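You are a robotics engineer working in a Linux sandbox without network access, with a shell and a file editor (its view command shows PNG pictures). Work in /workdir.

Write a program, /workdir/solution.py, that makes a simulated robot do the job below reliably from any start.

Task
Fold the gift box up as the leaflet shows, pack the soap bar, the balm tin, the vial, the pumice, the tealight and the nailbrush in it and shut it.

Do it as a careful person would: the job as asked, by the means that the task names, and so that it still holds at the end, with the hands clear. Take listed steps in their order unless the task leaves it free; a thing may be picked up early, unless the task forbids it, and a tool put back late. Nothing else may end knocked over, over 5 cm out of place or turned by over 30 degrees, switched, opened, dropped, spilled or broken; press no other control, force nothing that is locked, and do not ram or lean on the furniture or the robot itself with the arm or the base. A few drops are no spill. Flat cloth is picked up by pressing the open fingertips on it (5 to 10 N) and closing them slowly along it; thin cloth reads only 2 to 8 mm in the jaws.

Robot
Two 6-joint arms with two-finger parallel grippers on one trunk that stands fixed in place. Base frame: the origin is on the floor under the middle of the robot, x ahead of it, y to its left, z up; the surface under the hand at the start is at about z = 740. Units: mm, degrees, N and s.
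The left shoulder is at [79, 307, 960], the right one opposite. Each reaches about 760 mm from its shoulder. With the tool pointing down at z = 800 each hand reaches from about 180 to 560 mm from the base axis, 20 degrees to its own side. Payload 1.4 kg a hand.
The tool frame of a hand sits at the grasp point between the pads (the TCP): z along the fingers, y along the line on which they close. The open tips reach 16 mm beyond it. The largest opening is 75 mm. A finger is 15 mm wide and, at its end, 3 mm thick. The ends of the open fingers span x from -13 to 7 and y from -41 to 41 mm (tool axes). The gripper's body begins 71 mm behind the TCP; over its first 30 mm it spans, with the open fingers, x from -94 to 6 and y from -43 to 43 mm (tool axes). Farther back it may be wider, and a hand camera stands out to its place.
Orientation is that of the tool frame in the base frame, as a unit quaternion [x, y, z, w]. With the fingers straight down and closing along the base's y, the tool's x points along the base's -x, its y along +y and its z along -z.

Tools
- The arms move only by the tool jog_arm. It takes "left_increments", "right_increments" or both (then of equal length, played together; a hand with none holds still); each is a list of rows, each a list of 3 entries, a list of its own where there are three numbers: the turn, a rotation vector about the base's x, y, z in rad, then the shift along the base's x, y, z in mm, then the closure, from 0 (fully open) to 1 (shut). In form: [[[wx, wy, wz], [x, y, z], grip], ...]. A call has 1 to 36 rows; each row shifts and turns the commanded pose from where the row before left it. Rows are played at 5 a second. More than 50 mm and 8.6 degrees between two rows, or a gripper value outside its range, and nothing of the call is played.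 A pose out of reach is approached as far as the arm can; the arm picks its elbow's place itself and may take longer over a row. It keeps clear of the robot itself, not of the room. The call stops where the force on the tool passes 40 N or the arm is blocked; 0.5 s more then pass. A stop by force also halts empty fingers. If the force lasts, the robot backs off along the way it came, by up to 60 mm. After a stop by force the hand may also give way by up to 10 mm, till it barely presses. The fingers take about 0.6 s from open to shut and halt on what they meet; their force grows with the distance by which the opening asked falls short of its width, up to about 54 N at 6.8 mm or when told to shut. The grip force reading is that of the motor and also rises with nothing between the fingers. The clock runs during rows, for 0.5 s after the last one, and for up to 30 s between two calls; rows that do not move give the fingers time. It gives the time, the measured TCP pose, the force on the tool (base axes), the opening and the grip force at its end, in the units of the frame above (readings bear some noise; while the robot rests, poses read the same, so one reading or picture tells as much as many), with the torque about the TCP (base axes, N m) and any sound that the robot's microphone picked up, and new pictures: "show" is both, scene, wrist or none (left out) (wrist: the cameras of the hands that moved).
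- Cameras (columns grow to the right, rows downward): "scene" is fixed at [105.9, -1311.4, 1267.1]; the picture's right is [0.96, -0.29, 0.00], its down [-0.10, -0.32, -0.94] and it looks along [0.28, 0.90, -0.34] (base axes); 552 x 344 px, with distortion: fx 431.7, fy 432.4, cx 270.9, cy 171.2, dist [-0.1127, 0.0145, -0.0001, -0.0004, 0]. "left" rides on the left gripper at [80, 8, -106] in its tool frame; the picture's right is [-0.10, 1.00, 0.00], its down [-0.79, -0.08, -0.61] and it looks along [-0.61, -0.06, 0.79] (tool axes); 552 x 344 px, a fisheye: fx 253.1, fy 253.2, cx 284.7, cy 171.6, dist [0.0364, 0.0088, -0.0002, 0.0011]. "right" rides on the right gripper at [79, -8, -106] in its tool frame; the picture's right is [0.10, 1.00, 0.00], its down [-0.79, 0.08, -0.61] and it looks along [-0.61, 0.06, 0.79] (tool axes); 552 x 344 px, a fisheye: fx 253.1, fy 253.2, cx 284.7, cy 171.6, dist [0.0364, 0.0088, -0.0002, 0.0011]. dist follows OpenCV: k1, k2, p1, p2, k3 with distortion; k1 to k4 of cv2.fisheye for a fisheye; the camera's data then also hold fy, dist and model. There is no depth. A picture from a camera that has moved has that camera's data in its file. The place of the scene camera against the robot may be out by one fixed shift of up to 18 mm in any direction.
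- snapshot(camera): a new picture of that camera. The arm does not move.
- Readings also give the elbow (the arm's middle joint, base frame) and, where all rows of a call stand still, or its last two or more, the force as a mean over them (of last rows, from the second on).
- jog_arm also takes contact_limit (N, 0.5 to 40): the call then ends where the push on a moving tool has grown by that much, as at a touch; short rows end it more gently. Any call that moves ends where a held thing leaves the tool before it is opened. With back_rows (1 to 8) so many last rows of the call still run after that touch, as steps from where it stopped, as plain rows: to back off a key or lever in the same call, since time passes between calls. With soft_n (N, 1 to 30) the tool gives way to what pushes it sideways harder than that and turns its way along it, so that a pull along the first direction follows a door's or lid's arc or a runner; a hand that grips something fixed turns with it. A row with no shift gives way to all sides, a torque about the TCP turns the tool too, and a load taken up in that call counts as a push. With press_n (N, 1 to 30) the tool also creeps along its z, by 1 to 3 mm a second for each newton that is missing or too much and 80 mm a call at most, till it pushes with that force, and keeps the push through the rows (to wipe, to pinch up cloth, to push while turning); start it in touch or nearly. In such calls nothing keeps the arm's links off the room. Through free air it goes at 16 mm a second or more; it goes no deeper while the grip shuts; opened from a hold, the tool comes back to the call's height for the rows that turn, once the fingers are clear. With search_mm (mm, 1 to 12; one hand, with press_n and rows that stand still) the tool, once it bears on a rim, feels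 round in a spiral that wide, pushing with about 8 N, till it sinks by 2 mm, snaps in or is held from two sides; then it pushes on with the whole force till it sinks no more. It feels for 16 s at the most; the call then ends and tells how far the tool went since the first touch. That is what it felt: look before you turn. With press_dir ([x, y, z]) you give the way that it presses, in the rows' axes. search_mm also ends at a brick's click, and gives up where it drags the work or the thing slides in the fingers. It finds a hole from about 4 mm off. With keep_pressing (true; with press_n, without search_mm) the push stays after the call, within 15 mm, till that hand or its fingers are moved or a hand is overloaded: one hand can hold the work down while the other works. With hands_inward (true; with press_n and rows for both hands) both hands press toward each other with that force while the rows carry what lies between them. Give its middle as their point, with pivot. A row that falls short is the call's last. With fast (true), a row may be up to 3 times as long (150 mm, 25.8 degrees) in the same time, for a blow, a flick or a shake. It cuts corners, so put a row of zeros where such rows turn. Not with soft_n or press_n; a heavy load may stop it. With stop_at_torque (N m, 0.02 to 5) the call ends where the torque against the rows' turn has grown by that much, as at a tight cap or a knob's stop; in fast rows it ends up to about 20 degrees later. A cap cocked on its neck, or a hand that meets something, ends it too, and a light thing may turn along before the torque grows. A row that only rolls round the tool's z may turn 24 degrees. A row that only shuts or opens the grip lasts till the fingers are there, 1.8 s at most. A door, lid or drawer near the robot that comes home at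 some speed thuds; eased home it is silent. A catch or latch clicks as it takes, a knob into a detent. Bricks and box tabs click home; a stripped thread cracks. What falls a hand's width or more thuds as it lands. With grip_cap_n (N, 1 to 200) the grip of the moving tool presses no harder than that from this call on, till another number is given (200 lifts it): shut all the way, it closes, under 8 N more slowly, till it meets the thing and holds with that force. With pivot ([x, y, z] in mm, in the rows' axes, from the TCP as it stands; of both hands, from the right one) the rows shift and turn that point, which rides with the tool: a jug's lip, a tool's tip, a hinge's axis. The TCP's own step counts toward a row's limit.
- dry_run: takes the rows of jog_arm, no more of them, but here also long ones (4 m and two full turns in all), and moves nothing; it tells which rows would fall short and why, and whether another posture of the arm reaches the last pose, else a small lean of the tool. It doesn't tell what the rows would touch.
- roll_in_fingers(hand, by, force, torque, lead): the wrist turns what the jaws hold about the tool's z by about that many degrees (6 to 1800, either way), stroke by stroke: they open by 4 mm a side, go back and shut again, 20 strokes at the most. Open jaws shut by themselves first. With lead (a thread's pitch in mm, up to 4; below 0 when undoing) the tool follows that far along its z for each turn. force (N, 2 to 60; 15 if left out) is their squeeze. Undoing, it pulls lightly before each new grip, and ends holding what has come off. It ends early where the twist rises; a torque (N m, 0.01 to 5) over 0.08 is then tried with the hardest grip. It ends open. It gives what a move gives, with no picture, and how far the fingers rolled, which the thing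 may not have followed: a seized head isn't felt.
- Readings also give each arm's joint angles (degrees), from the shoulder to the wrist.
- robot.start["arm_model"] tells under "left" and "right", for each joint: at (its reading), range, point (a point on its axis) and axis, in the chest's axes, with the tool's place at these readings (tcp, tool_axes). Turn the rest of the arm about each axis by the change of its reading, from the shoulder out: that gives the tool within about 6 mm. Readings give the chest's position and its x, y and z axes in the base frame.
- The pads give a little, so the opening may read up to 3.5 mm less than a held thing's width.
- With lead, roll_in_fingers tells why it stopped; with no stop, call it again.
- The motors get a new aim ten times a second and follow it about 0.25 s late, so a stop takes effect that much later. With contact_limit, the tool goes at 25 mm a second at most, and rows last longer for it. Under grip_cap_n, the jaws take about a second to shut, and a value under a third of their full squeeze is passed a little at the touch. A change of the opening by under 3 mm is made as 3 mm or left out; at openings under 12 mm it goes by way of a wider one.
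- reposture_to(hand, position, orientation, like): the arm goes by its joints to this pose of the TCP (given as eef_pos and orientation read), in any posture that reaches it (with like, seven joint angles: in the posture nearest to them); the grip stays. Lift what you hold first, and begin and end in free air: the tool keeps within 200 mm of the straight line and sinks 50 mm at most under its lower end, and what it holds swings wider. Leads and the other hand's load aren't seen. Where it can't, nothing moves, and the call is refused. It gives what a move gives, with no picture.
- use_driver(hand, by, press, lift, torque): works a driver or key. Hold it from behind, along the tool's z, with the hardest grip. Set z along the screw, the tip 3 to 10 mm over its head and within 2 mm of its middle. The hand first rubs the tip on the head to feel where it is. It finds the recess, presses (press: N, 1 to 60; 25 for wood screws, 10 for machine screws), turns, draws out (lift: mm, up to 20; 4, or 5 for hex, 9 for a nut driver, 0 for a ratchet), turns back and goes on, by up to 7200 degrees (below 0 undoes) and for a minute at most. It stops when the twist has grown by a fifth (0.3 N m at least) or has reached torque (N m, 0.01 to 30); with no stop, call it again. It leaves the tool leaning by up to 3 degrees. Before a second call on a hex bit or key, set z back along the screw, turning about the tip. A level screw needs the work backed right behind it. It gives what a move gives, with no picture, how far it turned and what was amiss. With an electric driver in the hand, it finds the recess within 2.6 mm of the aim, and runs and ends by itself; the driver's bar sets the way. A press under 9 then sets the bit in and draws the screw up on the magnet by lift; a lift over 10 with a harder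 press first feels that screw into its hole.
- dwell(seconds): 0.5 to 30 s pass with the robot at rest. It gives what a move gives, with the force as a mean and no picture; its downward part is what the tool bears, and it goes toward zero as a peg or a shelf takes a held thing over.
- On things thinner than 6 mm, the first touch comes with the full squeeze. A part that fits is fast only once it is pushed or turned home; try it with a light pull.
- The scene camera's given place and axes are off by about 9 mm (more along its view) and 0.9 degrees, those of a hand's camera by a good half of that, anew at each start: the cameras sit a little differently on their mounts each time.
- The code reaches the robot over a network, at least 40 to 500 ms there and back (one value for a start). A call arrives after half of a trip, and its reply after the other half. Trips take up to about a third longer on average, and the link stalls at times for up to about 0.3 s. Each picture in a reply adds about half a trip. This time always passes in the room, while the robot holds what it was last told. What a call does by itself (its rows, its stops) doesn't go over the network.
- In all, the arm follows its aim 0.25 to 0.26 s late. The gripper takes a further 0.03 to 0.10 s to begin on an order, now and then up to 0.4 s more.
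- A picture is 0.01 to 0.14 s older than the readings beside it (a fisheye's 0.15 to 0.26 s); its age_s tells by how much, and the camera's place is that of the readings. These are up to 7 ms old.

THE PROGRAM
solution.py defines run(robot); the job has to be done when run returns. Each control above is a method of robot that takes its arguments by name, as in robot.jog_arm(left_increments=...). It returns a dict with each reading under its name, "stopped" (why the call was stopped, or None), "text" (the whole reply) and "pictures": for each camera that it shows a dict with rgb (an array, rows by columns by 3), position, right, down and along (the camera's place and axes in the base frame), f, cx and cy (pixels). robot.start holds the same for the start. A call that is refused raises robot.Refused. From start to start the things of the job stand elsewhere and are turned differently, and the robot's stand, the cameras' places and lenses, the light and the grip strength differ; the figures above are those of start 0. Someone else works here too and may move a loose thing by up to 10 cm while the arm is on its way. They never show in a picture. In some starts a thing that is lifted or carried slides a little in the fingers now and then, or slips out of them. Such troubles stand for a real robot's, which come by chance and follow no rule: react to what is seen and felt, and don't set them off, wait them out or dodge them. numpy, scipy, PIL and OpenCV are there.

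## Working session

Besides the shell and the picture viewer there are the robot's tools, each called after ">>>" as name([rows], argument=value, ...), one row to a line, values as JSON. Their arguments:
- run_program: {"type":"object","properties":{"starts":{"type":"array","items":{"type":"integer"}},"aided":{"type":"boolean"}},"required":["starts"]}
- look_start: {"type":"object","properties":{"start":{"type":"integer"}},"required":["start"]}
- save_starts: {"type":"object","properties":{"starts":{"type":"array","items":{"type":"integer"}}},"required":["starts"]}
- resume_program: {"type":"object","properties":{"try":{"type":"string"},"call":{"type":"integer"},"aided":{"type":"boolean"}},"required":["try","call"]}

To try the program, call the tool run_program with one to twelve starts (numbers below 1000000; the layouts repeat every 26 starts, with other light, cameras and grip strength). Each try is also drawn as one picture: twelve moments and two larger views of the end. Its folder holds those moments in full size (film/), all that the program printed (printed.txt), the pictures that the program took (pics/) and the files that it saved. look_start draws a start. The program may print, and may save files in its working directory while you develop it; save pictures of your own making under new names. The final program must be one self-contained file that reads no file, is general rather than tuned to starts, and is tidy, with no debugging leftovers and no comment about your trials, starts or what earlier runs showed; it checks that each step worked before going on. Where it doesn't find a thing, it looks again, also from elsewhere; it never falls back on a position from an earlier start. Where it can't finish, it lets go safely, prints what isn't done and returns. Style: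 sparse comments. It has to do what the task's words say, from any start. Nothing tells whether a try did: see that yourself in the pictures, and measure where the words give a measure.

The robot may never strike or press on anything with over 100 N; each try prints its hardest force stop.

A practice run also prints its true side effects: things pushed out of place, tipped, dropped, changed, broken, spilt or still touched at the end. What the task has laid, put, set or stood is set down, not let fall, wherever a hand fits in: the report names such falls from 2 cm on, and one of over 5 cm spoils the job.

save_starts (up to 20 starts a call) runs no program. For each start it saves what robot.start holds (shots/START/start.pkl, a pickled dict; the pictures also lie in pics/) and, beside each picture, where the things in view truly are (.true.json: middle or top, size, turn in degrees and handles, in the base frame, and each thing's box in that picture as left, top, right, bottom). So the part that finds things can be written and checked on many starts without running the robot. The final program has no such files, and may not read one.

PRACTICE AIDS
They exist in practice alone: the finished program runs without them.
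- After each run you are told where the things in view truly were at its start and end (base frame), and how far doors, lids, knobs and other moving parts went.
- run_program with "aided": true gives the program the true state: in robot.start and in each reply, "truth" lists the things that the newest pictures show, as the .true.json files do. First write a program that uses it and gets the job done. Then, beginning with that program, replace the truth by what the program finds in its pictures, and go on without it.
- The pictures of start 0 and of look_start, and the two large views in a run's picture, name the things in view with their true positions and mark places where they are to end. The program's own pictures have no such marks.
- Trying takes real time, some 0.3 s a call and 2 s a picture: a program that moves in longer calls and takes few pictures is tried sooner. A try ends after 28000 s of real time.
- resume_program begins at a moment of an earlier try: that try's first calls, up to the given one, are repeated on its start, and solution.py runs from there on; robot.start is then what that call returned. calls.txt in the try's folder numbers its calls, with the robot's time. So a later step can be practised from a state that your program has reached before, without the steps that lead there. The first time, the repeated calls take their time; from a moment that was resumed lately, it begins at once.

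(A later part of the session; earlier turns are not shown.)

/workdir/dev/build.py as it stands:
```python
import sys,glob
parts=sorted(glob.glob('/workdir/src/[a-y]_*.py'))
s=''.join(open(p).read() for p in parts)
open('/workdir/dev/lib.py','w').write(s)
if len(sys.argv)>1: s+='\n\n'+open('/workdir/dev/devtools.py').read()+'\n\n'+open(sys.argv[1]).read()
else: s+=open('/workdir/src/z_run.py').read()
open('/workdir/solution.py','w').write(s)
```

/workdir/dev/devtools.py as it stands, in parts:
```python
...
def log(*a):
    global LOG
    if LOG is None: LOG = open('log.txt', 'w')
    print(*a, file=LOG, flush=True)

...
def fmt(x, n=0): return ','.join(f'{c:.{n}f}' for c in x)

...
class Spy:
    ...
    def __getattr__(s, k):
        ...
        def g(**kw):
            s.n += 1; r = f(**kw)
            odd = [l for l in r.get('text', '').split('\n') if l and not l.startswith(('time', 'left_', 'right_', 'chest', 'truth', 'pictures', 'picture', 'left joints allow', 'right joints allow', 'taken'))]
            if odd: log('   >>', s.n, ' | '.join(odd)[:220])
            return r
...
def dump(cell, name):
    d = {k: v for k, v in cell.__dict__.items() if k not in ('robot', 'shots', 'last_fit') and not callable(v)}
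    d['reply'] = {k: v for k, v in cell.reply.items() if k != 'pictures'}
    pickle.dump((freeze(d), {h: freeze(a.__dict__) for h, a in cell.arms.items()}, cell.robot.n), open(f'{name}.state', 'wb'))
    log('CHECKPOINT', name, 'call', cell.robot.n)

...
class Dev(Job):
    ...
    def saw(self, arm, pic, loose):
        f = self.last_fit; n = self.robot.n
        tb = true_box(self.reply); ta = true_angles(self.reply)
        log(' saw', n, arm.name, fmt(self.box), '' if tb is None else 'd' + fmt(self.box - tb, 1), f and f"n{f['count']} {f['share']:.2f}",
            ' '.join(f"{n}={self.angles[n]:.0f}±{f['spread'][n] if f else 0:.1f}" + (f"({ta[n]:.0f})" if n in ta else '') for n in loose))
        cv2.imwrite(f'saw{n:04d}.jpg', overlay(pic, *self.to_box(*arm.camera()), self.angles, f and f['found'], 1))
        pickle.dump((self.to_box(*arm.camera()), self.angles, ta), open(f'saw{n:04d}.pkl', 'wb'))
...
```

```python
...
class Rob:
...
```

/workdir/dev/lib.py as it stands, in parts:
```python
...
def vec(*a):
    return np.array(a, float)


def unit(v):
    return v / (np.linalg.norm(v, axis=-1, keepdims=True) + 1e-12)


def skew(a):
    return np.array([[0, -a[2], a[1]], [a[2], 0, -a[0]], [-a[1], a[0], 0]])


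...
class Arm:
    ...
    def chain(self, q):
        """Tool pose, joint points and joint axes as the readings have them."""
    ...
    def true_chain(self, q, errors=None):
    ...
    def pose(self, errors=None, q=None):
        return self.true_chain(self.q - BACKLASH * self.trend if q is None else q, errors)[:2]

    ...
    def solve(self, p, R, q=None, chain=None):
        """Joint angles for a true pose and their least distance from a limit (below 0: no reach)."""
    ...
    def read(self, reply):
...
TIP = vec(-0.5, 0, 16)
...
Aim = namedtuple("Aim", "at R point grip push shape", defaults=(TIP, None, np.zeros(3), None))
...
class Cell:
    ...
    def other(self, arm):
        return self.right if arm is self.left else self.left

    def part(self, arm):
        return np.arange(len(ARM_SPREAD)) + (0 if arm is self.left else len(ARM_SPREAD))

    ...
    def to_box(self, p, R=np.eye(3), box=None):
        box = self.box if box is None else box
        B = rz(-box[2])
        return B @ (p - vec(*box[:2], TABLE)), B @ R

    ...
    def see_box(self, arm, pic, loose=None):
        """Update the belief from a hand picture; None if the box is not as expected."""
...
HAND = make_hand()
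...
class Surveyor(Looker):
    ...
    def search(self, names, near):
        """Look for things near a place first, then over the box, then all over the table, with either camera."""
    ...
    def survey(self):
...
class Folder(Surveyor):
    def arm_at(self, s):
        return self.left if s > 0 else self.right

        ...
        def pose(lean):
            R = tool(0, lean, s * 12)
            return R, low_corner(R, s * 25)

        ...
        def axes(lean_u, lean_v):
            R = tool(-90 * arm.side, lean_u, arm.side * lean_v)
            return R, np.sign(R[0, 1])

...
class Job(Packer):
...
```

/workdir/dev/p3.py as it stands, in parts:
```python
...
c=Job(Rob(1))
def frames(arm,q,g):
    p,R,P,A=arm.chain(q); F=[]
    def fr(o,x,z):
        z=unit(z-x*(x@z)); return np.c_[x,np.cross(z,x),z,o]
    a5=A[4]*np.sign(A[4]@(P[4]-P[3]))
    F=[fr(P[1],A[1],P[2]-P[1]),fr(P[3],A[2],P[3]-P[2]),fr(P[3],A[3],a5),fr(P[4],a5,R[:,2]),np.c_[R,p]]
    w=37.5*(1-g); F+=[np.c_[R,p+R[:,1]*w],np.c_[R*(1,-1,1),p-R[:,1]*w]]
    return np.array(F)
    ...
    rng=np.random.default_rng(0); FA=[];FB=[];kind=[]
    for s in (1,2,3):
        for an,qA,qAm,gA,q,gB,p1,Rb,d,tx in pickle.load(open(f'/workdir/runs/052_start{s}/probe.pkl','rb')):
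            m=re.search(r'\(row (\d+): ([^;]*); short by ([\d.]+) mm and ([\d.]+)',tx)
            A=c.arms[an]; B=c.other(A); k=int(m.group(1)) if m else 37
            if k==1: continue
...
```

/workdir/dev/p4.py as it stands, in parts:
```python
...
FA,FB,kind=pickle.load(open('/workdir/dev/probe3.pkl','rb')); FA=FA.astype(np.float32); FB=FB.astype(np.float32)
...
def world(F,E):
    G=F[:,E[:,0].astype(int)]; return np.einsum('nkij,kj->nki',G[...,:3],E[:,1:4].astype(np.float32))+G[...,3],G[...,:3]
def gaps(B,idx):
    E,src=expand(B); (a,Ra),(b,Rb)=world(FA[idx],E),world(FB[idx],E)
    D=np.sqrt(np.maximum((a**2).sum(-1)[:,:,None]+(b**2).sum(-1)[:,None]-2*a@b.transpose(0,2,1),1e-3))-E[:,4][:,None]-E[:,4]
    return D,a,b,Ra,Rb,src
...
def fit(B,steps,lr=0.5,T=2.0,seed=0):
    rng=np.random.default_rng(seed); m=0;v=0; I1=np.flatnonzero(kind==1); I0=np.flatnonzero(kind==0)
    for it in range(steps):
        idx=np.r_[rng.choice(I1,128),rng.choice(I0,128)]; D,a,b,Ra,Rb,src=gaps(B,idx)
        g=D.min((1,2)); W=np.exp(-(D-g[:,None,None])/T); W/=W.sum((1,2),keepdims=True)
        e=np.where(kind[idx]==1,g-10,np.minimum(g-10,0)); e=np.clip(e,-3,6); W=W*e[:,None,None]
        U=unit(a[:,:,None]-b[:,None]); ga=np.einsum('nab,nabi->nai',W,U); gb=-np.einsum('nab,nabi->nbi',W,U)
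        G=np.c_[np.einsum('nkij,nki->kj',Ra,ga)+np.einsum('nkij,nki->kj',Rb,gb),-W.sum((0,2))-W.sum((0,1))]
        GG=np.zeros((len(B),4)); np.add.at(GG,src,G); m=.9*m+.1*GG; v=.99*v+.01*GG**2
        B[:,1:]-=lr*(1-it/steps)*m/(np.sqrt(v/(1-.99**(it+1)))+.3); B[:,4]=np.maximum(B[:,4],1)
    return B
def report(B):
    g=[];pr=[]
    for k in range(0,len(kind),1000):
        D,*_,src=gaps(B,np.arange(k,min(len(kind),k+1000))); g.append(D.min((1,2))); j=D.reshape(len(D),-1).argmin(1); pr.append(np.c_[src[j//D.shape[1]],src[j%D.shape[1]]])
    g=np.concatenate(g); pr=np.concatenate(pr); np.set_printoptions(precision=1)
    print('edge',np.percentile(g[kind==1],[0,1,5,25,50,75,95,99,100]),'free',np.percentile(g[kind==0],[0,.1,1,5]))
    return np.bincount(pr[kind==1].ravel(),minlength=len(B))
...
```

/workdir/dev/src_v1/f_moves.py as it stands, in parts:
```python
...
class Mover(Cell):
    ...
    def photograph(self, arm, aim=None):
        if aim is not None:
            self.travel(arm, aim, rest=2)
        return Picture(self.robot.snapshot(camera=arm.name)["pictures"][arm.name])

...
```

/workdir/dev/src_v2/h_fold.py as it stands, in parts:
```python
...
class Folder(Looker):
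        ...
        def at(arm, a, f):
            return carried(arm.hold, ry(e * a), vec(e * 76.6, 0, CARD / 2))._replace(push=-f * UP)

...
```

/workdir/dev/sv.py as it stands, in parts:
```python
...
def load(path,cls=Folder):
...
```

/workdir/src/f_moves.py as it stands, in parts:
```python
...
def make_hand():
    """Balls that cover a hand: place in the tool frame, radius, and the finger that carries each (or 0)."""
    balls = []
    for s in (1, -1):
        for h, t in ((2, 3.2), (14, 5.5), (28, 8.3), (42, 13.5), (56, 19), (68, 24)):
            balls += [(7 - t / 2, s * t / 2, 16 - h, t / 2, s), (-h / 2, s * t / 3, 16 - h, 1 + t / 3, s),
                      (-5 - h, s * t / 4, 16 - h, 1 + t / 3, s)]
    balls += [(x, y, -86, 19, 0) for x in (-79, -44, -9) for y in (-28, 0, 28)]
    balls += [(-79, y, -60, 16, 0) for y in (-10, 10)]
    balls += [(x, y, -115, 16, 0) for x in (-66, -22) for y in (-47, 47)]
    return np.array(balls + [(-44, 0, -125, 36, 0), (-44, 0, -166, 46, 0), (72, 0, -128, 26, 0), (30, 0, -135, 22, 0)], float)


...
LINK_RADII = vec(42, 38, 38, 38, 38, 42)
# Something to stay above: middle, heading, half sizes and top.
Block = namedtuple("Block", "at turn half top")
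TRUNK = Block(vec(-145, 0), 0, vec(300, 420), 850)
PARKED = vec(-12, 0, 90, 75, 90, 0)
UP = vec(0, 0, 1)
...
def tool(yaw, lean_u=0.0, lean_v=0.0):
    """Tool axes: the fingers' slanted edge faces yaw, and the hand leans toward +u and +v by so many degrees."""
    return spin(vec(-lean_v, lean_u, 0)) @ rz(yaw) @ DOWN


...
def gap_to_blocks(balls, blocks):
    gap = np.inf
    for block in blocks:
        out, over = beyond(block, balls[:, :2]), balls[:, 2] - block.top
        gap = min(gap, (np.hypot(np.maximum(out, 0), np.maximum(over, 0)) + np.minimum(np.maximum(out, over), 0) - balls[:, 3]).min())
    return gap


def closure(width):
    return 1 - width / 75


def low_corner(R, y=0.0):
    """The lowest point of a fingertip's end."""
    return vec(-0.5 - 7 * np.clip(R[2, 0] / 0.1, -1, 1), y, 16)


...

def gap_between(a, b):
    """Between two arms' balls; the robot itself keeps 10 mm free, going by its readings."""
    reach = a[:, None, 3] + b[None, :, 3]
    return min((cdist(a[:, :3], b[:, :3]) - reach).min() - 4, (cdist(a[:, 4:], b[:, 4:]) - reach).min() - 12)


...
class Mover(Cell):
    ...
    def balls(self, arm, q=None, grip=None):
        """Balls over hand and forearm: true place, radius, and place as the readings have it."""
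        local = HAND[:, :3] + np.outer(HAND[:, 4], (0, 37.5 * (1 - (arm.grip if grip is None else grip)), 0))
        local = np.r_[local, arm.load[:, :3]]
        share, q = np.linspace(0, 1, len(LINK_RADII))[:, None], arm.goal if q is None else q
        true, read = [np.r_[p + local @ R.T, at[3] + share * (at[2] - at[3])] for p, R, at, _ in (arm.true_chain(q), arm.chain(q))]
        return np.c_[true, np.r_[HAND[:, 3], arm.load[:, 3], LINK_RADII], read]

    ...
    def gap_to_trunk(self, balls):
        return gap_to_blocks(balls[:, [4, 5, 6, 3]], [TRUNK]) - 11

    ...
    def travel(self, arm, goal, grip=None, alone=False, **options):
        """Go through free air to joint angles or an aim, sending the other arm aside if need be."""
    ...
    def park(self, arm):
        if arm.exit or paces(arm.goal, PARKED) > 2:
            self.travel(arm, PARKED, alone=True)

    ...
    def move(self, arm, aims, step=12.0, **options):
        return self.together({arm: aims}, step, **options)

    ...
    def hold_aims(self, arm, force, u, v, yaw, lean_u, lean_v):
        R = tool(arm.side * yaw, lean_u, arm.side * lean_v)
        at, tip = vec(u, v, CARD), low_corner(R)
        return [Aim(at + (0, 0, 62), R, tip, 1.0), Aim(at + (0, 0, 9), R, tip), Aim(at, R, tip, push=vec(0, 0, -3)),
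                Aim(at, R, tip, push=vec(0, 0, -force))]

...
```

```bash
cd /workdir && python - <<'E'
s=open('dev/p3.py').read()
s=s.replace("    for s in (1,2,3):\n","    for s in (1,2,3):\n        last={'left':0.,'right':0.}\n").replace("            A=c.arms[an]; B=c.other(A);","            last[an]=gA; A=c.arms[an]; B=c.other(A); gB=last[B.name];")
open('dev/p3.py','w').write(s)
E
python dev/p3.py | head -1
cat > dev/p6.py <<'E'
from p4 import *
import p4
def expand(B):
    f=B[:,0]==5; m=(B[:,0]==4)&(B[:,2]!=0)
    return np.r_[B,B[f]+(1,0,0,0,0),B[m]*(1,1,-1,1,1)],np.r_[np.arange(len(B)),np.flatnonzero(f),np.flatnonzero(m)]
p4.expand=expand
def fit(B,steps,lr,T,seed,B0,fixed):
    rng=np.random.default_rng(seed); m=0;v=0; I1=np.flatnonzero(kind==1); I0=np.flatnonzero(kind==0)
    nm=((B[:,0]==4)&(B[:,2]!=0)).sum(); mid=(B[:,0]==4)&(B[:,2]==0)
    for it in range(steps):
        idx=np.r_[rng.choice(I1,160),rng.choice(I0,64)]; D,a,b,Ra,Rb,src=gaps(B,idx)
        g=D.min((1,2)); W=np.exp(-(D-g[:,None,None])/T); W/=W.sum((1,2),keepdims=True)
        e=np.where(kind[idx]==1,g-10,np.minimum(g-10,0)); e=np.where(e>0,np.minimum(6*e,40),np.maximum(e,-6)); W=(W*e[:,None,None]).astype(np.float32)
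        d=a[:,:,None]-b[:,None]; W2=W/(np.linalg.norm(d,axis=-1)+1e-3); ga=np.einsum('nab,nabi->nai',W2,d); gb=-np.einsum('nab,nabi->nbi',W2,d)
        G=np.c_[np.einsum('nkij,nki->kj',Ra,ga)+np.einsum('nkij,nki->kj',Rb,gb),-W.sum((0,2))-W.sum((0,1))]
        G[len(G)-nm:,1]*=-1
        GG=np.zeros((len(B),4)); np.add.at(GG,src,G); GG+=0.03*(B-B0)[:,1:]; m=.9*m+.1*GG; v=.99*v+.01*GG**2
        B[:,1:]-=lr*(1-it/steps)*m/(np.sqrt(v/(1-.99**(it+1)))+.3); B[:,4]=np.maximum(B[:,4],7); B[mid,2]=0; B[fixed]=B0[fixed]
    return B
B=[(1,0,0,z,30) for z in (-200,-150,-100,-50)]+[(1,0,30,-230,45),(1,-12,0,0,32),(1,12,0,0,32)]
B+=[(2,-22,-20,10,18),(2,22,-20,10,18),(2,0,-48,62,27),(2,0,-74,62,28),(2,-16,-86,82,12),(2,16,-86,82,12),(2,0,-92,82,12),(2,0,-56,82,14),(2,-20,-70,20,8),(2,20,-70,20,8)]
B+=[(3,14,0,0,26),(3,-10,0,0,28),(3,-45,0,-10,26),(3,-42,0,15,28)]
B+=[(4,-86,35,-78,10),(4,-86,0,-78,10),(4,-84,12,-106,10),(4,-62,38,-90,10),(4,-32,38,-78,10),(4,-30,36,-100,10),(4,-4,32,-80,10),(4,-4,0,-100,12),(4,-44,0,-90,24),(4,-44,0,-125,30),(4,84,0,-122,14),(4,50,0,-128,8),(4,18,0,-128,8),(5,-84,14,-50,8)]
n=len(B)
B+=[(5,*b[:4]) for b in HAND[:18] if b[2] in (14,-12,-40,-52)]
B=np.array(B,float); B0=B.copy(); fixed=np.arange(len(B))>=n; report(B); B=fit(B,1200,0.6,2,0,B0,fixed); report(B); B=fit(B,600,0.25,1,1,B0,fixed); B[:n]=np.round(B[:n]); k=report(B)
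np.set_printoptions(precision=0); print(np.c_[B,k].astype(int)); pickle.dump(B,open('/workdir/dev/balls2.pkl','wb'))
E
cd dev; time python p6.py
```

```text
19343 2104
edge [-27.2 -16.2 -12.6  -5.2   2.3   7.   13.6  19.3  78.9] free [-22.6 -19.5 -14.3  -8.7]
edge [-18.  -12.7  -8.    3.    7.    9.4  12.3  14.1  21.3] free [-20.4 -14.2  -9.6  -3.1]
edge [-18.  -13.   -8.1   3.2   7.1   9.5  12.4  14.6  23.8] free [-20.4 -14.2  -9.6  -3.1]
[[   1   -4  -19 -248   46   10]
 [   1    3    7 -152   20    2]
 [   1    1   24  -95   33   17]
 [   1    1   14  -38   35   17]
 [   1    1   46 -228   78   17]
 [   1   -5    1    2   40   41]
 [   1    0   -6    2   45  195]
 [   2  -23  -22    9   19   62]
 [   2   18  -26    7   22   46]
 [   2    0  -48   69   24  276]
 [   2   18  -70   84   10  285]
 [   2  -20  -79   85    7  213]
 [   2   11  -90   82   12  317]
 [   2   -8  -94   83   11  307]
 [   2  -16  -61   81   11  168]
 [   2  -15  -69   18    7    1]
 [   2   14  -68   17    7    2]
 [   3   16    0    2   26  203]
 [   3  -26    1  -16   24   28]
 [   3  -55   -1    2   25   40]
 [   3  -37    0   12   25   67]
 [   4  -82   31  -71    7  234]
 [   4  -82    0  -71    7   46]
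 [   4  -84    1 -106    7   93]
 [   4  -40   17 -109    7    3]
 [   4  -30   25  -97    7   49]
 [   4  -40   22 -116    7   31]
 [   4  -12   31  -67    7   91]
 [   4  -24    0 -107    7    3]
 [   4  -39    0  -92    7    0]
 [   4  -38    0 -131   14    2]
 [   4   90    0 -120    7  274]
 [   4   31    0 -117    7   51]
 [   4   -9    0 -127    7   12]
 [   5  -86   17  -63    7  321]
 [   5    5    1   14    1   16]
 [   5   -1    1   14    2    5]
 [   5   -7    0   14    2   24]
 [   5    2    4  -12    4   25]
 [   5  -14    2  -12    3   15]
 [   5  -33    2  -12    3   26]
 [   5   -2    9  -40    9   62]
 [   5  -28    6  -40    7   29]
 [   5  -61    4  -40    7  108]
 [   5   -5   12  -52   12  156]
 [   5  -34    8  -52    9   59]
 [   5  -73    6  -52    9  159]]
real	2m14.978s
user	2m12.631s
sys	0m2.463s
```

```bash
cd /workdir && cat > dev/p7.py <<'E'
from p3 import *
import p4
def expand(B):
    f=B[:,0]==5; m=(B[:,0]==4)&(B[:,2]!=0)
    return np.r_[B,B[f]+(1,0,0,0,0),B[m]*(1,1,-1,1,1)],np.r_[np.arange(len(B)),np.flatnonzero(f),np.flatnonzero(m)]
p4.expand=expand
D=pickle.load(open('/workdir/runs/022_start1/probe.pkl','rb'))
V=[d for d in D if d[5] and 'body' in d[5][3] and d[5][2]>1]
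F=np.array([frames(c.right,c.right.solve(d[5][0],d[5][1],chain=c.right.chain)[0],1.0) for d in V])
def trunk(B):
    E,src=expand(B); P=p4.world(F,E)[0]; X=np.stack([P[...,0]-155,P[...,2]-850],-1)
    g=np.linalg.norm(np.maximum(X,0),axis=-1)+np.minimum(X.max(-1),0)-E[:,4]
    np.set_printoptions(precision=1); print('trunk',np.percentile(g.min(1),[0,1,5,25,50,75,95,99,100])); k=src[g.argmin(1)]
    for j in np.unique(k): print('   ',B[j],(k==j).sum(),np.percentile(g.min(1)[k==j],[0,50,100]))
if __name__=='__main__':
    B=pickle.load(open('/workdir/dev/balls2.pkl','rb')); trunk(B)
    trunk(np.array([(5,*b[:4]) for b in HAND[:18]]+[(4,*b[:4]) for b in HAND[36:]]))
E
cd dev; python p7.py
```

```text
trunk [ 1.5  4.2  8.1 11.  13.5 16.9 27.7 43.9 61.3]
    [  3. -55.  -1.   2.  25.] 10 [ 1.5  4.6 10.4]
    [  4. -82.  31. -71.   7.] 73 [ 6.  14.8 20.8]
    [   4.  -84.    1. -106.    7.] 3 [12.9 16.8 17.2]
    [  4. -30.  25. -97.   7.] 2 [ 8.7 11.7 14.7]
    [   4.  -40.   22. -116.    7.] 1 [9.3 9.3 9.3]
    [  4. -12.  31. -67.   7.] 91 [ 6.  16.1 44.3]
    [   4.   90.    0. -120.    7.] 99 [ 6.  16.6 45.6]
    [   4.   31.    0. -117.    7.] 5 [19.5 20.9 34.1]
    [  5. -86.  17. -63.   7.] 16 [11.8 16.1 17.2]
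    [ 5.   5.4  1.6 14.   1.6] 65 [ 2.   9.1 55.2]
    [ 5.  -7.   0.8 14.   2.1] 4 [10.1 13.4 15.6]
    [  5.    2.8   4.2 -12.    4.2] 69 [ 8.4 11.5 55.1]
    [  5.  -33.    2.1 -12.    3.8] 21 [ 8.4 11.5 29.9]
    [  5.   -2.5   9.5 -40.    9.5] 61 [ 7.1 13.3 61.3]
    [  5.  -61.    4.8 -40.    7.3] 15 [ 8.  12.7 17.5]
    [  5.  -5.  12. -52.  12.] 84 [ 7.9 12.5 51.3]
    [  5. -73.   6. -52.   9.] 6 [11.5 14.7 17.4]
trunk [-24.6 -13.5  -2.2   7.2  10.1  12.5  24.8  42.   60.9]
    [ 5.   5.4  1.6 14.   1.6] 39 [ 2.   8.4 50.8]
    [5.  4.2 2.8 2.  2.8] 32 [ 8.4  9.4 55. ]
    [  5.  -19.    1.4   2.    2.8] 6 [ 8.6  9.7 10.5]
    [  5.    2.8   4.2 -12.    4.2] 37 [ 8.4 10.  55.1]
    [  5.  -33.    2.1 -12.    3.8] 14 [ 8.4 10.8 29.9]
    [  5.    0.2   6.8 -26.    6.8] 42 [ 9.2 11.7 60.9]
    [  5.  -47.    3.4 -26.    5.5] 11 [ 5.8 10.2 13.2]
    [  5.   -2.5   9.5 -40.    9.5] 42 [ 7.1 12.4 38.8]
    [  5.  -61.    4.8 -40.    7.3] 9 [ 8.9 10.9 13.7]
    [  5.  -5.  12. -52.  12.] 65 [ 7.9 12.3 38.3]
    [  4. -79.  28. -86.  19.] 55 [-2.   6.7 13.4]
    [  4.  -9. -28. -86.  19.] 53 [ 2.2  7.4 35.2]
    [  4.  -9.  28. -86.  19.] 64 [-1.8  8.2 51. ]
    [  4. -79.  10. -60.  16.] 26 [ 9.3 12.2 14.1]
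    [   4.  -66.   47. -115.   16.] 21 [-17.5  -5.8   2.9]
    [   4.  -22.  -47. -115.   16.] 3 [-13.8   3.4  10.2]
    [   4.  -22.   47. -115.   16.] 5 [-24.6 -14.5   1.5]
    [   4.  -44.    0. -166.   46.] 7 [-6.8 -6.1 -4.8]
    [   4.   72.    0. -128.   26.] 94 [-6.7 11.  40.4]
```

```bash
cd /workdir && cat > dev/p8.py <<'E'
from p7 import *
from p4 import gaps,kind,report,world
Bold=np.array([(5,*b[:4]) for b in HAND[:18]]+[(4,*b[:4]) for b in HAND[36:]])
def tg(B,F):
    E,src=expand(B); P,R=world(F,E); X=np.stack([P[...,0]-155,P[...,2]-850],-1)
    g=np.linalg.norm(np.maximum(X,0),axis=-1)+np.minimum(X.max(-1),0)-E[:,4]; n=unit(np.maximum(X,0)+1e-6*(X==X.max(-1,keepdims=True)))
    return g,np.stack([n[...,0],0*n[...,0],n[...,1]],-1),R,src
g0=tg(Bold,F)[0].min(1); np.set_printoptions(precision=0)
print(np.array([[*d[:5],d[5][0][0],g] for d,g in zip(V,g0) if g>20])[::3])
FT=F[g0<=18]; M=3
def fit(B,steps,lr,T,seed,B0,fixed):
    rng=np.random.default_rng(seed); m=0;v=0; I1=np.flatnonzero(kind==1); I0=np.flatnonzero(kind==0)
    nm=((B[:,0]==4)&(B[:,2]!=0)).sum(); mid=(B[:,0]==4)&(B[:,2]==0)
    for it in range(steps):
        idx=np.r_[rng.choice(I1,160),rng.choice(I0,48)]; D,a,b,Ra,Rb,src=gaps(B,idx)
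        g=D.min((1,2)); W=np.exp(-(D-g[:,None,None])/T); W/=W.sum((1,2),keepdims=True)
        e=np.where(kind[idx]==1,g-M,np.minimum(g-M,0)); e=np.where(e>0,np.minimum(5*e,40),np.maximum(e,-6)); W=(W*e[:,None,None]).astype(np.float32)
        d=a[:,:,None]-b[:,None]; W2=W/(np.linalg.norm(d,axis=-1)+1e-3); ga=np.einsum('nab,nabi->nai',W2,d); gb=-np.einsum('nab,nabi->nbi',W2,d)
        G=np.c_[np.einsum('nkij,nki->kj',Ra,ga)+np.einsum('nkij,nki->kj',Rb,gb),-W.sum((0,2))-W.sum((0,1))]
        g,n,R,_=tg(B,FT[rng.choice(len(FT),100)]); W=np.exp(-(g-g.min(1,keepdims=True))/T); W/=W.sum(1,keepdims=True); e=g.min(1)-10; W*=np.where(e>0,np.minimum(5*e,30),np.maximum(e,-6))[:,None]
        G+=np.c_[np.einsum('nkij,nki->kj',R,W[...,None]*n),-W.sum(0)]
        G[len(G)-nm:,1]*=-1
        GG=np.zeros((len(B),4)); np.add.at(GG,src,G); GG+=0.06*(B-B0)[:,1:]; m=.9*m+.1*GG; v=.99*v+.01*GG**2
        B[:,1:]-=lr*(1-it/steps)*m/(np.sqrt(v/(1-.99**(it+1)))+.3); B[~fixed,4]=np.maximum(B[~fixed,4],8); B[mid,2]=0; B[fixed]=B0[fixed]
    return B
B=[(1,0,10,z,36) for z in (-150,-100,-50)]+[(1,0,20,-215,55),(1,0,-4,2,48)]
B+=[(2,-22,-22,9,23),(2,22,-22,9,23),(2,0,-48,69,28),(2,-17,-70,84,14),(2,17,-70,84,14),(2,-10,-92,83,15),(2,10,-92,83,15),(2,0,-74,50,30)]
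B+=[(3,16,0,2,30),(3,-20,0,-10,28),(3,-50,0,0,29),(3,-39,0,15,28)]
B+=[(4,-84,33,-76,11),(4,-84,0,-76,11),(4,-84,0,-106,11),(4,-58,34,-90,11),(4,-32,34,-80,11),(4,-6,32,-76,11),(4,-8,0,-95,14),(4,-44,0,-95,28),(4,-44,0,-125,28),(4,88,0,-120,14),(4,56,0,-124,10),(4,24,0,-124,10),(5,-84,15,-58,9)]
n=len(B)
B+=[(5,*b[:4]) for b in HAND[:18] if b[2] in (14,-12,-40,-52)]
B=np.array(B,float); B0=B.copy(); fixed=np.arange(len(B))>=n; report(B); B=fit(B,1200,0.5,2,0,B0,fixed); B=fit(B,600,0.2,1,1,B0,fixed); B[:n]=np.round(B[:n]); k=report(B)
print(np.percentile(tg(B,FT)[0].min(1),[0,1,5,25,50,75,95,99,100]))
np.set_printoptions(precision=0); print(np.c_[B,k].astype(int)[:n]); pickle.dump(B,open('/workdir/dev/balls3.pkl','wb'))
E
cd dev; time python p8.py
```

```text
[[  -4.   -1.   -2. -253.  856.  217.   55.]
 [  35.    3.  -18. -194.  815.  186.   21.]
 [  -1.  -16.  -11. -192.  812.  208.   33.]
 [  55.  -17.  -13. -181.  847.  205.   35.]
 [  36.  -18.    4. -231.  831.  231.   51.]
 [  33.  -37.  -18. -120.  852.  217.   27.]
 [  -4.  -27.   -4. -202.  834.  215.   39.]
 [  45.  -19.  -11. -157.  846.  195.   26.]
 [  20.   -6.    1. -238.  790.  201.   25.]
 [ 111.  -22.  -15. -248.  855.  202.   30.]
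 [   3.  -23.  -19. -181.  824.  231.   31.]
 [  17.    0.    0. -222.  859.  205.   43.]
 [ -16.  -42.   -1. -252.  850.  260.   22.]
 [   3.    0.    0. -257.  791.  201.   38.]]
edge [-28.  -18.  -14.   -5.8  -1.    2.    5.8   9.8  56.2] free [-25.5 -20.6 -15.1  -9.2]
edge [-18.  -13.6  -9.6  -3.2   0.    2.5   5.6   7.8  16.9] free [-20.4 -15.5 -11.7  -6.4]
[-0.1  2.   4.7  8.   9.6 11.9 14.7 18.  20.1]
[[   1    3   12 -147   29    4]
 [   1   -1   25 -107   34   11]
 [   1    0   16  -50   40   26]
 [   1   -2   27 -243   85   26]
 [   1    0   -3    1   48  189]
 [   2  -21  -24    6   25   89]
 [   2   17  -26    1   29   93]
 [   2    0  -49   70   27  331]
 [   2  -22  -71   86   10  267]
 [   2   20  -72   85   12  293]
 [   2  -10  -90   81   16  342]
 [   2   12  -92   83   14  353]
 [   2    0  -77   56   28   75]
 [   3   17    0    0   29  117]
 [   3  -24    1  -17   27   35]
 [   3  -46    1   -4   26    9]
 [   3  -43    1   12   29   95]
 [   4  -85   35  -76    8  245]
 [   4  -88    0  -70    8   78]
 [   4  -89    0 -108    8   93]
 [   4  -44   26 -113    8   49]
 [   4  -32   37  -73    8  101]
 [   4   -4   34  -67    8   97]
 [   4   -1    0 -113    8   15]
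 [   4  -41    0  -94    8    5]
 [   4  -41    0 -133   14    3]
 [   4   94    0 -121   11  250]
 [   4   60    0 -127    8   52]
 [   4   37    0 -101    8   41]
 [   5  -87   21  -56    8  311]]
real	2m0.974s
user	2m0.575s
sys	0m0.519s
```

```bash
cd /workdir && cp -r src dev/src_v3 && python - <<'E'
p='src/f_moves.py'; s=open(p).read()
old=s[s.index("    balls += [(x, y, -86, 19, 0)"):s.index("# Something to stay above")]
new='''        balls.append((-87, s * 21, -56, 8, s))
    balls += [(x, s * y, z, 9, 0) for x, y, z in ((-85, 35, -76), (-58, 36, -75), (-32, 37, -73), (-4, 34, -69), (-44, 25, -112)) for s in (1, -1)]
    balls += [(x, 0, z, r, 0) for x, z, r in ((-88, -72, 9), (-88, -107, 9), (-2, -75, 9), (-2, -112, 9), (-44, -95, 22), (-43, -130, 22),
                                              (32, -120, 9), (60, -126, 9), (80, -110, 10), (92, -121, 13))]
    return np.array(balls, float)


HAND = make_hand()
FINGERS = int(np.count_nonzero(HAND[:, 4]))
# Balls over the forearm and the two links of the wrist, each in its own frame.
LINKS = (vec((0, 27, -243, 80), (0, 12, -150, 32), (0, 25, -105, 34), (0, 16, -50, 40), (0, -3, 0, 48)),
         vec((0, -49, 70, 27), (0, -77, 56, 28), *[(s * x, y, z, r) for x, y, z, r in ((20, -25, 4, 27), (21, -72, 85, 11), (11, -91, 82, 15)) for s in (1, -1)]),
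         vec((17, 0, 0, 29), (-22, 0, -15, 27), (-44, 0, 8, 30)))
LINK_RADII = np.concatenate(LINKS)[:, 3]
'''
s=s.replace(old,new)
s=s.replace('''def gap_between(a, b):
    """Between two arms' balls; the robot itself keeps 10 mm free, going by its readings."""
    reach = a[:, None, 3] + b[None, :, 3]
    return min((cdist(a[:, :3], b[:, :3]) - reach).min() - 4, (cdist(a[:, 4:], b[:, 4:]) - reach).min() - 12)
''','''def arm_points(hand, p, R, at, axes):
    yaw = axes[4] * np.sign(axes[4] @ (at[4] - at[3]))
    frames = (at[3], axes[3], unit(at[3] - at[2])), (at[3], axes[3], yaw), (at[4], yaw, R[:, 2])
    return np.concatenate([p + hand @ R.T] + [o + link[:, :3] @ (x, skew(z) @ x, z) for link, (o, x, z) in zip(LINKS, frames)])


def gap_between(a, b):
    """Between two arms' balls; the robot itself keeps a margin free, going by its readings."""
    reach = a[:, None, 3] + b[None, :, 3]
    return min((cdist(a[:, :3], b[:, :3]) - reach).min(), (cdist(a[:, 4:], b[:, 4:]) - reach).min() - 5)
''')
s=s.replace('''        local = np.r_[local, arm.load[:, :3]]
        share, q = np.linspace(0, 1, len(LINK_RADII))[:, None], arm.goal if q is None else q
        true, read = [np.r_[p + local @ R.T, at[3] + share * (at[2] - at[3])] for p, R, at, _ in (arm.true_chain(q), arm.chain(q))]
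''','''        local, q = np.r_[local, arm.load[:, :3]], arm.goal if q is None else q
        true, read = arm_points(local, *arm.true_chain(q)), arm_points(local, *arm.chain(q))
''')
s=s.replace('''        return gap_to_blocks(balls[:, [4, 5, 6, 3]], [TRUNK]) - 11''','''        return gap_to_blocks(balls[:, [4, 5, 6, 3]], [TRUNK, *SHOULDERS]) - 12''')
s=s.replace('''PARKED = vec(''','''SHOULDERS = [Block(vec(60, y), 0, vec(55, 55), 1000) for y in (-300, 300)]
PARKED = vec(''')
open(p,'w').write(s)
E
python dev/build.py dev/e0.py; cat > dev/p9.py <<'E'
from ghost import *
import re
c=Job(Rob(1)); np.set_printoptions(precision=1)
g=[]
for s in (1,2,3):
    last={'left':0.,'right':0.}
    for an,qA,qAm,gA,q,gB,p1,Rb,d,tx in pickle.load(open(f'/workdir/runs/052_start{s}/probe.pkl','rb')):
        last[an]=gA; m=re.search(r'\(row (\d+): ([^;]*); short by ([\d.]+) mm and ([\d.]+)',tx)
        if not(m and 'other arm' in m.group(2)) or m.group(1)=='1': continue
        A=c.arms[an]; B=c.other(A); k=int(m.group(1)); qb,room=B.solve(p1+(k-1)*d-unit(d)*float(m.group(3)),Rb,q,chain=B.chain)
        a,b=c.balls(A,qA,gA),c.balls(B,qb,last[B.name]); a[:,:3]=a[:,4:]; b[:,:3]=b[:,4:]; g.append(gap_between(a,b))
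print(np.percentile(g,[0,1,5,25,50,75,95,99,100]))
V=[d for d in pickle.load(open('/workdir/runs/022_start1/probe.pkl','rb')) if d[5] and 'body' in d[5][3] and d[5][2]>1]
Bs=[c.balls(c.right,c.right.solve(d[5][0],d[5][1],chain=c.right.chain)[0],1.0) for d in V]
t=np.array([gap_to_blocks(b[:,[4,5,6,3]],[TRUNK]) for b in Bs])
for half,top in ((45,1000),(55,1000),(65,1000),(55,1040),(65,1040)):
    u=np.array([gap_to_blocks(b[:,[4,5,6,3]],[Block(vec(60,-300),0,vec(half,half),top)]) for b in Bs])
    print(half,top,np.percentile(np.minimum(t,u),[0,1,5,25,50,75,95,99,100]),np.percentile(u[t>20],[0,25,50,75,100]))
E
cd dev; python p9.py
```

```text
[-28.9 -20.4 -16.6 -10.1  -5.7  -3.    0.1   2.4  15.9]
45 1000 [-15.7 -10.4  -2.    6.5   8.5  10.5  13.7  19.7  36.7] [-15.7  -6.5   3.8  14.2  48. ]
55 1000 [-25.7 -20.1 -12.    5.4   8.2  10.   13.2  16.9  29.3] [-25.7 -14.   -5.3   4.2  38. ]
65 1000 [-38.4 -30.4 -21.3   3.4   7.9   9.7  12.9  16.   21.5] [-35.7 -24.  -15.3  -5.7  28. ]
55 1040 [-50.5 -33.8 -16.4   5.2   8.1   9.9  13.1  16.   20.9] [-47.5 -19.2  -6.3   3.3  20.9]
65 1040 [-56.1 -39.8 -26.4   2.6   7.7   9.7  12.7  15.3  18.7] [-47.5 -29.2 -16.3  -6.7  10.5]
```

```bash
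cd /workdir && sed -i 's/vec(55, 55), 1000)/vec(45, 45), 1020)/; s/\[TRUNK, \*SHOULDERS\]) - 12/[TRUNK, *SHOULDERS]) - 11.5/; s/- reach).min() - 5)/- reach).min() - 3)/' src/f_moves.py && cat > dev/e12.py <<'E'
def run(robot):
    c = Dev(Spy(robot)); c.survey()
    out = []
    def close_look(arm, tag):
        pic = c.photograph(arm)
        i = c.part(arm)[8:14]; c.cover[i, i] += np.r_[[0.2] * 3, [2.0] * 3] ** 2
        before = c.to_box(*arm.pose()); f = c.see_box(arm, pic); c.saw(arm, pic, {}); after = c.to_box(*arm.pose())
        d = after[0] + after[1] @ TIP - before[0] - before[1] @ TIP
        out.append(f"{tag}[{fmt(d)}]" + (f"n{f['count']}" if f else 'X'))
    for s in (-1, 1):
        arm = c.arm_at(s); c.park(c.other(arm)); o = vec(0, s, 0); R = tool(0, -5, s * 12); pad = low_corner(R, s * 25)
        saved = c.cover.copy(), c.box.copy(), [a.errors.copy() for a in c.arms.values()]
        def tip(): p, Q = c.to_box(*arm.pose()); return p + Q @ pad
        def tip0():
            now = c.box, arm.errors; c.box, arm.errors = saved[1], saved[2][s < 0]; t = tip(); c.box, arm.errors = now; return t
        c.travel(arm, Aim(o * 166 + 62 * UP, R, pad, closure(50)), rest=2); close_look(arm, 'hi')
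        c.move(arm, [Aim(o * 166 + 12 * UP, R, pad)], rest=2); close_look(arm, 'lo')
        c.move(arm, [Aim(o * 166, R, pad, push=-3 * UP)], 4, rest=2); out.append(f"table z{tip()[2]:.1f}/{tip0()[2]:.1f}"); close_look(arm, 'on')
        other = c.other(arm); down = c.hold_aims(other, 15, 0, -s * 60, 0, -15, 35)
        try:
            c.travel(other, down[0], alone=True); c.move(other, down[1:2], 16); c.move(other, down[2:], 5, rest=1)
            for f in (2, 5):
                c.move(arm, [Aim(o * 155.8, R, pad, push=-3 * UP - f * o)], 4, rest=2); out.append(f"edge{f} {s * tip()[1] - 155.8:.1f}/{s * tip0()[1] - 155.8:.1f}")
            c.move(arm, [Aim(o * 166, R, pad)], 4); c.move(other, down[2::-1], 8)
        except Trouble as e: out.append(str(e)[:50])
        c.move(arm, [Aim(o * 166 + 62 * UP, R, pad)]); out.append('\n')
    print(' '.join(out))
    c.park(c.left); arm = c.right; R = tool(0)
    c.travel(arm, arm.solve(vec(300, -100, 790), R, chain=arm.chain)[0], 1.0, rest=2); p0 = c.reply['right_eef_pos']
    r = robot.jog_arm(right_increments=[[[0, 0, 0], [-12, 0, 0], 1.0]] * 9 + [[[0, 0, 0], [0, 0, 0], 1.0]]); log(r['text'])
    r2 = robot.jog_arm(right_increments=[[[0, 0, 0], [12, 0, 0], 1.0]] * 9 + [[[0, 0, 0], [0, 0, 0], 1.0]])
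    print(p0, r['right_eef_pos'], r2['right_eef_pos'])
E
sed -i "s/'left joints allow', /'left joints allow', 'stops so far', /" dev/devtools.py
python - <<'E'
p='/workdir/dev/devtools.py'; s=open(p).read()
s=s.replace("""            if odd: log(""","""            if 'out of reach' in r.get('text', ''): log('   joints', r['left_joint angles'], r['right_joint angles'], r['left_grip_width'], r['right_grip_width'])
            if odd: log(""")
open(p,'w').write(s)
E
python dev/build.py dev/e12.py
```

```text
(no output)
```

>>> run_program(starts=[5,13,29], aided=true)

```text
start 5: the program ran to its end; ended at 118 s after 67 calls; force stops 0; side effects: none; picture: runs/053_start5/film.png
truly, at the start (base frame, mm): gift box middle [379.0, -36.0, 741.0], turned -122.0 degrees; soap bar middle [542.0, 309.0, 757.0], turned 130.0 degrees; gift box inside top [380.0, -37.0, 743.0], turned -122.0 degrees; balm tin middle [473.0, 259.0, 757.0], turned 116.0 degrees; vial middle [404.0, 210.0, 757.0], turned 123.0 degrees; pumice middle [522.0, -411.0, 757.0], turned -121.0 degrees; tealight middle [443.0, -377.0, 756.0], turned -113.0 degrees; nailbrush middle [365.0, -344.0, 757.0], turned -107.0 degrees; yellow t-shirt middle [492.0, 531.0, 773.0], its own corners (two of the hem, then the upper outer ends) [[507.0, 575.0, 741.0], [512.0, 520.0, 741.0], [511.0, 432.0, 741.0], [441.0, 576.0, 741.0]], the middle of its top edge [490.0, 501.0, 797.0], 19% lying open; gift box right side middle [309.0, -147.0, 741.0], turned to 0.0 degrees (shut 90.0, open 0.0); gift box right front ear middle [223.0, -92.0, 741.0], turned to -0.0 degrees (shut 90.0, open 0.0); gift box right back ear middle [395.0, -200.0, 741.0], turned to 0.0 degrees (shut 90.0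, open 0.0); gift box front wall middle [293.0, 18.0, 741.0], turned to -0.0 degrees (shut 90.0, open 0.0); gift box back wall middle [465.0, -90.0, 741.0], turned to -0.0 degrees (shut 90.0, open 0.0); gift box wall top middle [269.0, 33.0, 741.0], turned to -0.0 degrees (shut 90.0, open 0.0); gift box inner wall middle [246.0, 47.0, 741.0], turned to -0.0 degrees (shut 90.0, open 0.0)
truly, at the end (base frame, mm): gift box middle [365.0, -38.0, 742.0], turned -123.0 degrees; soap bar middle [542.0, 309.0, 757.0], turned 130.0 degrees; gift box inside top [366.0, -39.0, 743.0], turned -123.0 degrees; balm tin middle [473.0, 259.0, 757.0], turned 116.0 degrees; vial middle [404.0, 210.0, 757.0], turned 123.0 degrees; pumice middle [522.0, -411.0, 757.0], turned -121.0 degrees; tealight middle [443.0, -377.0, 756.0], turned -113.0 degrees; nailbrush middle [365.0, -344.0, 757.0], turned -107.0 degrees; gift box right side middle [294.0, -148.0, 742.0], turned to -0.0 degrees (shut 90.0, open 0.0); gift box right front ear middle [208.0, -92.0, 742.0], turned to 0.0 degrees (shut 90.0, open 0.0); gift box right back ear middle [378.0, -202.0, 742.0], turned to 0.1 degrees (shut 90.0, open 0.0); gift box front wall middle [280.0, 17.0, 742.0], turned to 0.0 degrees (shut 90.0, open 0.0); gift box wall top middle [257.0, 33.0, 742.0], turned to -0.0 degrees (shut 90.0, open 0.0); gift box back wall middle [450.0, -93.0, 742.0], turned to -0.0 degrees (shut 90.0, open 0.0); gift box inner wall middle [234.0, 47.0, 742.0], turned to -0.0 degrees (shut 90.0, open 0.0); gift box right lid wing middle [467.0, -248.0, 742.0], turned to 0.0 degrees (shut 90.0, open 0.0)
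truly, parts that move: gift box right side turns from 90 (shut) to 0 (open) degrees: 0 at the start, 0 to 0.1 on the way, -0 at the end; gift box right front ear turns from 90 (shut) to 0 (open) degrees: -0 at the start, -0 to -0 on the way, 0 at the end; gift box right back ear turns from 90 (shut) to 0 (open) degrees: 0 at the start, 0 to 0.1 on the way, 0.1 at the end; gift box front wall turns from 90 (shut) to 0 (open) degrees: -0 at the start, -0 to -0 on the way, 0 at the end; gift box back wall turns from 90 (shut) to 0 (open) degrees: -0 at the start, -0 to -0 on the way, -0 at the end; gift box wall top turns from 90 (shut) to 0 (open) degrees: -0 at the start, -0 to -0 on the way, -0 at the end; gift box inner wall turns from 90 (shut) to 0 (open) degrees: -0 at the start, -0 to -0 on the way, -0 at the end; gift box left front ear turns from 90 (shut) to 0 (open) degrees: -0 at the start, -0 to -0 on the way, 0 at the end
hi[1,-1,-0]n177 lo[0,0,0]n126 table z-1.2/-1.0 on[0,-0,0]n124 edge2 -1.5/-2.1 edge5 -2.5/-3.1 
 hi[1,-0,-1]n178 lo[1,-0,-0]n132 table z-0.7/0.2 on[0,0,0]n117 right hand out of reach, approached as far as the  

[271.8, -124.0, 761.7] [170.9, -125.2, 759.0] [279.4, -120.2, 761.4]

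start 13: the program crashed; ended at 88 s after 38 calls; force stops 0; side effects: none; picture: runs/053_start13/film.png
truly, at the start (base frame, mm): gift box middle [460.0, 27.0, 741.0], turned -61.0 degrees; soap bar middle [678.0, 344.0, 757.0], turned 100.0 degrees; gift box inside top [461.0, 27.0, 743.0], turned -61.0 degrees; balm tin middle [593.0, 335.0, 757.0], turned 86.0 degrees; vial middle [509.0, 326.0, 757.0], turned 93.0 degrees; pumice middle [652.0, -252.0, 757.0], turned -62.0 degrees; tealight middle [583.0, -301.0, 756.0], turned -54.0 degrees; nailbrush middle [513.0, -350.0, 757.0], turned -48.0 degrees; yellow t-shirt middle [592.0, 581.0, 773.0], its own corners (two of the hem, then the upper outer ends) [[607.0, 625.0, 741.0], [612.0, 570.0, 741.0], [611.0, 482.0, 741.0], [541.0, 626.0, 741.0]], the middle of its top edge [590.0, 551.0, 797.0], 19% lying open; soap board middle [593.0, 335.0, 744.0], turned 96.0 degrees; muslin middle [605.0, -553.0, 754.0], its own corners [[594.0, -483.0, 741.0], [540.0, -528.0, 741.0], [634.0, -591.0, 767.0], [679.0, -521.0, 741.0]], 22% lying open; brush board middle [583.0, -301.0, 744.0], turned -54.0 degrees; gift box left back ear middle [485.0, 190.0, 741.0], turned to 0.0 degrees (shut 90.0, open 0.0); gift box right front ear middle [433.0, -138.0, 741.0], turned to -0.0 degrees (shut 90.0, open 0.0); gift box left lid wing middle [577.0, 229.0, 741.0], turned to 0.0 degrees (shut 90.0, open 0.0); gift box left side middle [397.0, 141.0, 741.0], turned to 0.0 degrees (shut 90.0, open 0.0)
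truly, at the end (base frame, mm): gift box middle [460.0, 27.0, 741.0], turned -61.0 degrees; soap bar middle [678.0, 344.0, 757.0], turned 100.0 degrees; gift box inside top [461.0, 27.0, 743.0], turned -61.0 degrees; balm tin middle [593.0, 335.0, 757.0], turned 86.0 degrees; vial middle [509.0, 326.0, 757.0], turned 93.0 degrees; pumice middle [652.0, -252.0, 757.0], turned -62.0 degrees; tealight middle [583.0, -301.0, 756.0], turned -54.0 degrees; nailbrush middle [513.0, -350.0, 757.0], turned -48.0 degrees; brush board middle [583.0, -301.0, 744.0], turned -54.0 degrees; gift box right front ear middle [433.0, -138.0, 741.0], turned to -0.0 degrees (shut 90.0, open 0.0); gift box right side middle [523.0, -88.0, 741.0], turned to 0.0 degrees (shut 90.0, open 0.0); muslin middle [605.0, -553.0, 754.0], its own corners [[594.0, -483.0, 741.0], [540.0, -528.0, 741.0], [634.0, -591.0, 767.0], [679.0, -521.0, 741.0]], 22% lying open; gift box right back ear middle [611.0, -40.0, 741.0], turned to 0.0 degrees (shut 90.0, open 0.0); gift box wall top middle [347.0, -36.0, 741.0], turned to -0.0 degrees (shut 90.0, open 0.0); gift box front wall middle [371.0, -22.0, 741.0], turned to -0.0 degrees (shut 90.0, open 0.0); gift box inner wall middle [323.0, -49.0, 741.0], turned to -0.0 degrees (shut 90.0, open 0.0)
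truly, parts that move: gift box left back ear turns from 90 (shut) to 0 (open) degrees: 0 at the start, 0 to 0 on the way, 0 at the end; gift box right front ear turns from 90 (shut) to 0 (open) degrees: -0 at the start, -0 to -0 on the way, -0 at the end; gift box left lid wing turns from 90 (shut) to 0 (open) degrees: 0 at the start, 0 to 0 on the way, 0 at the end; gift box left side turns from 90 (shut) to 0 (open) degrees: 0 at the start, 0 to 0 on the way, 0 at the end; gift box left front ear turns from 90 (shut) to 0 (open) degrees: -0 at the start, -0 to -0 on the way, -0 at the end; gift box front wall turns from 90 (shut) to 0 (open) degrees: -0 at the start, -0 to -0 on the way, -0 at the end; gift box wall top turns from 90 (shut) to 0 (open) degrees: -0 at the start, -0 to -0 on the way, -0 at the end; gift box inner wall turns from 90 (shut) to 0 (open) degrees: -0 at the start, -0 to -0 on the way, -0 at the end
Traceback (most recent call last):
  File "solution.py", line 2275, in run
    c.travel(arm, Aim(o * 166 + 62 * UP, R, pad, closure(50)), rest=2); close_look(arm, 'hi')
    ~~~~~~~~^^^^^^^^^^^^^^^^^^^^^^^^^^^^^^^^^^^^^^^^^^^^^^^^^^^^^^^^^^
  File "solution.py", line 968, in travel
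    goal, grip = self.joints(arm, goal), goal.grip
                 ~~~~~~~~~~~^^^^^^^^^^^
  File "solution.py", line 682, in joints
    raise Trouble(f"the {arm.name} hand cannot reach {aim.at.round()} of the box")
<run_path>.Trouble: the right hand cannot reach [   0. -166.   62.] of the box

start 29: the program ran to its end; ended at 138 s after 64 calls; force stops 1, the hardest at 51 N; side effects: none; picture: runs/053_start29/film.png
truly, at the start (base frame, mm): gift box middle [342.0, 39.0, 741.0], turned -69.0 degrees; soap bar middle [406.0, 335.0, 757.0], turned -89.0 degrees; gift box inside top [344.0, 39.0, 743.0], turned -69.0 degrees; balm tin middle [491.0, 331.0, 757.0], turned -103.0 degrees; vial middle [575.0, 326.0, 757.0], turned -96.0 degrees; pumice middle [570.0, -266.0, 757.0], turned -106.0 degrees; tealight middle [486.0, -255.0, 756.0], turned -98.0 degrees; nailbrush middle [402.0, -243.0, 757.0], turned -92.0 degrees; yellow t-shirt middle [492.0, 631.0, 773.0], its own corners (two of the hem, then the upper outer ends) [[507.0, 675.0, 741.0], [512.0, 620.0, 741.0], [511.0, 532.0, 741.0], [441.0, 676.0, 741.0]], the middle of its top edge [490.0, 601.0, 797.0], 19% lying open; muslin middle [505.0, -503.0, 754.0], its own corners [[494.0, -433.0, 741.0], [440.0, -478.0, 741.0], [534.0, -541.0, 767.0], [579.0, -471.0, 741.0]], 22% lying open; soap board middle [491.0, 331.0, 744.0], turned -93.0 degrees; brush board middle [486.0, -255.0, 744.0], turned -98.0 degrees; gift box right front ear middle [295.0, -121.0, 741.0], turned to -0.0 degrees (shut 90.0, open 0.0); gift box left back ear middle [388.0, 198.0, 741.0], turned to 0.0 degrees (shut 90.0, open 0.0); gift box left lid wing middle [485.0, 224.0, 741.0], turned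 to 0.0 degrees (shut 90.0, open 0.0)
truly, at the end (base frame, mm): gift box middle [322.0, 59.0, 741.0], turned -76.0 degrees; soap bar middle [406.0, 336.0, 757.0], turned -89.0 degrees; gift box inside top [324.0, 59.0, 743.0], turned -76.0 degrees; balm tin middle [491.0, 331.0, 757.0], turned -103.0 degrees; vial middle [576.0, 327.0, 757.0], turned -96.0 degrees; pumice middle [570.0, -266.0, 757.0], turned -106.0 degrees; tealight middle [486.0, -255.0, 756.0], turned -98.0 degrees; nailbrush middle [402.0, -243.0, 757.0], turned -92.0 degrees; gift box right front ear middle [255.0, -93.0, 742.0], turned to 0.2 degrees (shut 90.0, open 0.0); gift box right side middle [355.0, -68.0, 742.0], turned to 0.2 degrees (shut 90.0, open 0.0); gift box front wall middle [224.0, 34.0, 742.0], turned to 0.1 degrees (shut 90.0, open 0.0); gift box wall top middle [197.0, 27.0, 742.0], turned to 0.0 degrees (shut 90.0, open 0.0); gift box right back ear middle [452.0, -43.0, 742.0], turned to 0.2 degrees (shut 90.0, open 0.0); gift box inner wall middle [170.0, 20.0, 742.0], turned to 0.0 degrees (shut 90.0, open 0.0); gift box back wall middle [420.0, 84.0, 742.0], turned to 0.0 degrees (shut 90.0, open 0.0); brush board middle [486.0, -255.0, 744.0], turned -98.0 degrees
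truly, parts that move: gift box right front ear turns from 90 (shut) to 0 (open) degrees: -0 at the start, -0 to 0.2 on the way, 0.2 at the end; gift box left back ear turns from 90 (shut) to 0 (open) degrees: 0 at the start, 0 to 1.4 on the way, 1.4 at the end; gift box left lid wing turns from 90 (shut) to 0 (open) degrees: 0 at the start, 0 to 0 on the way, 0 at the end; gift box left side turns from 90 (shut) to 0 (open) degrees: 0 at the start, -0.3 to 0.2 on the way, -0.1 at the end; gift box left front ear turns from 90 (shut) to 0 (open) degrees: -0 at the start, -0 to 1.5 on the way, 1.2 at the end; gift box front wall turns from 90 (shut) to 0 (open) degrees: -0 at the start, -0 to 0.1 on the way, 0.1 at the end; gift box wall top turns from 90 (shut) to 0 (open) degrees: -0 at the start, -0 to -0 on the way, 0 at the end; gift box inner wall turns from 90 (shut) to 0 (open) degrees: -0 at the start, -0 to -0 on the way, 0 at the end
hi[0,1,-0]n132 lo[-0,1,0]n92 table z-0.3/-0.3 on[0,0,0]X left hand out of reach, approached as far as the a 
 hi[0,0,0]X lo[-0,0,0]X table z1.5/1.5 on[2,1,11]n88 a move was stopped: stopped in row 5 (left hand):  

[297.3, -105.5, 783.1] [189.2, -108.0, 783.3] [296.5, -104.5, 784.9]
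```

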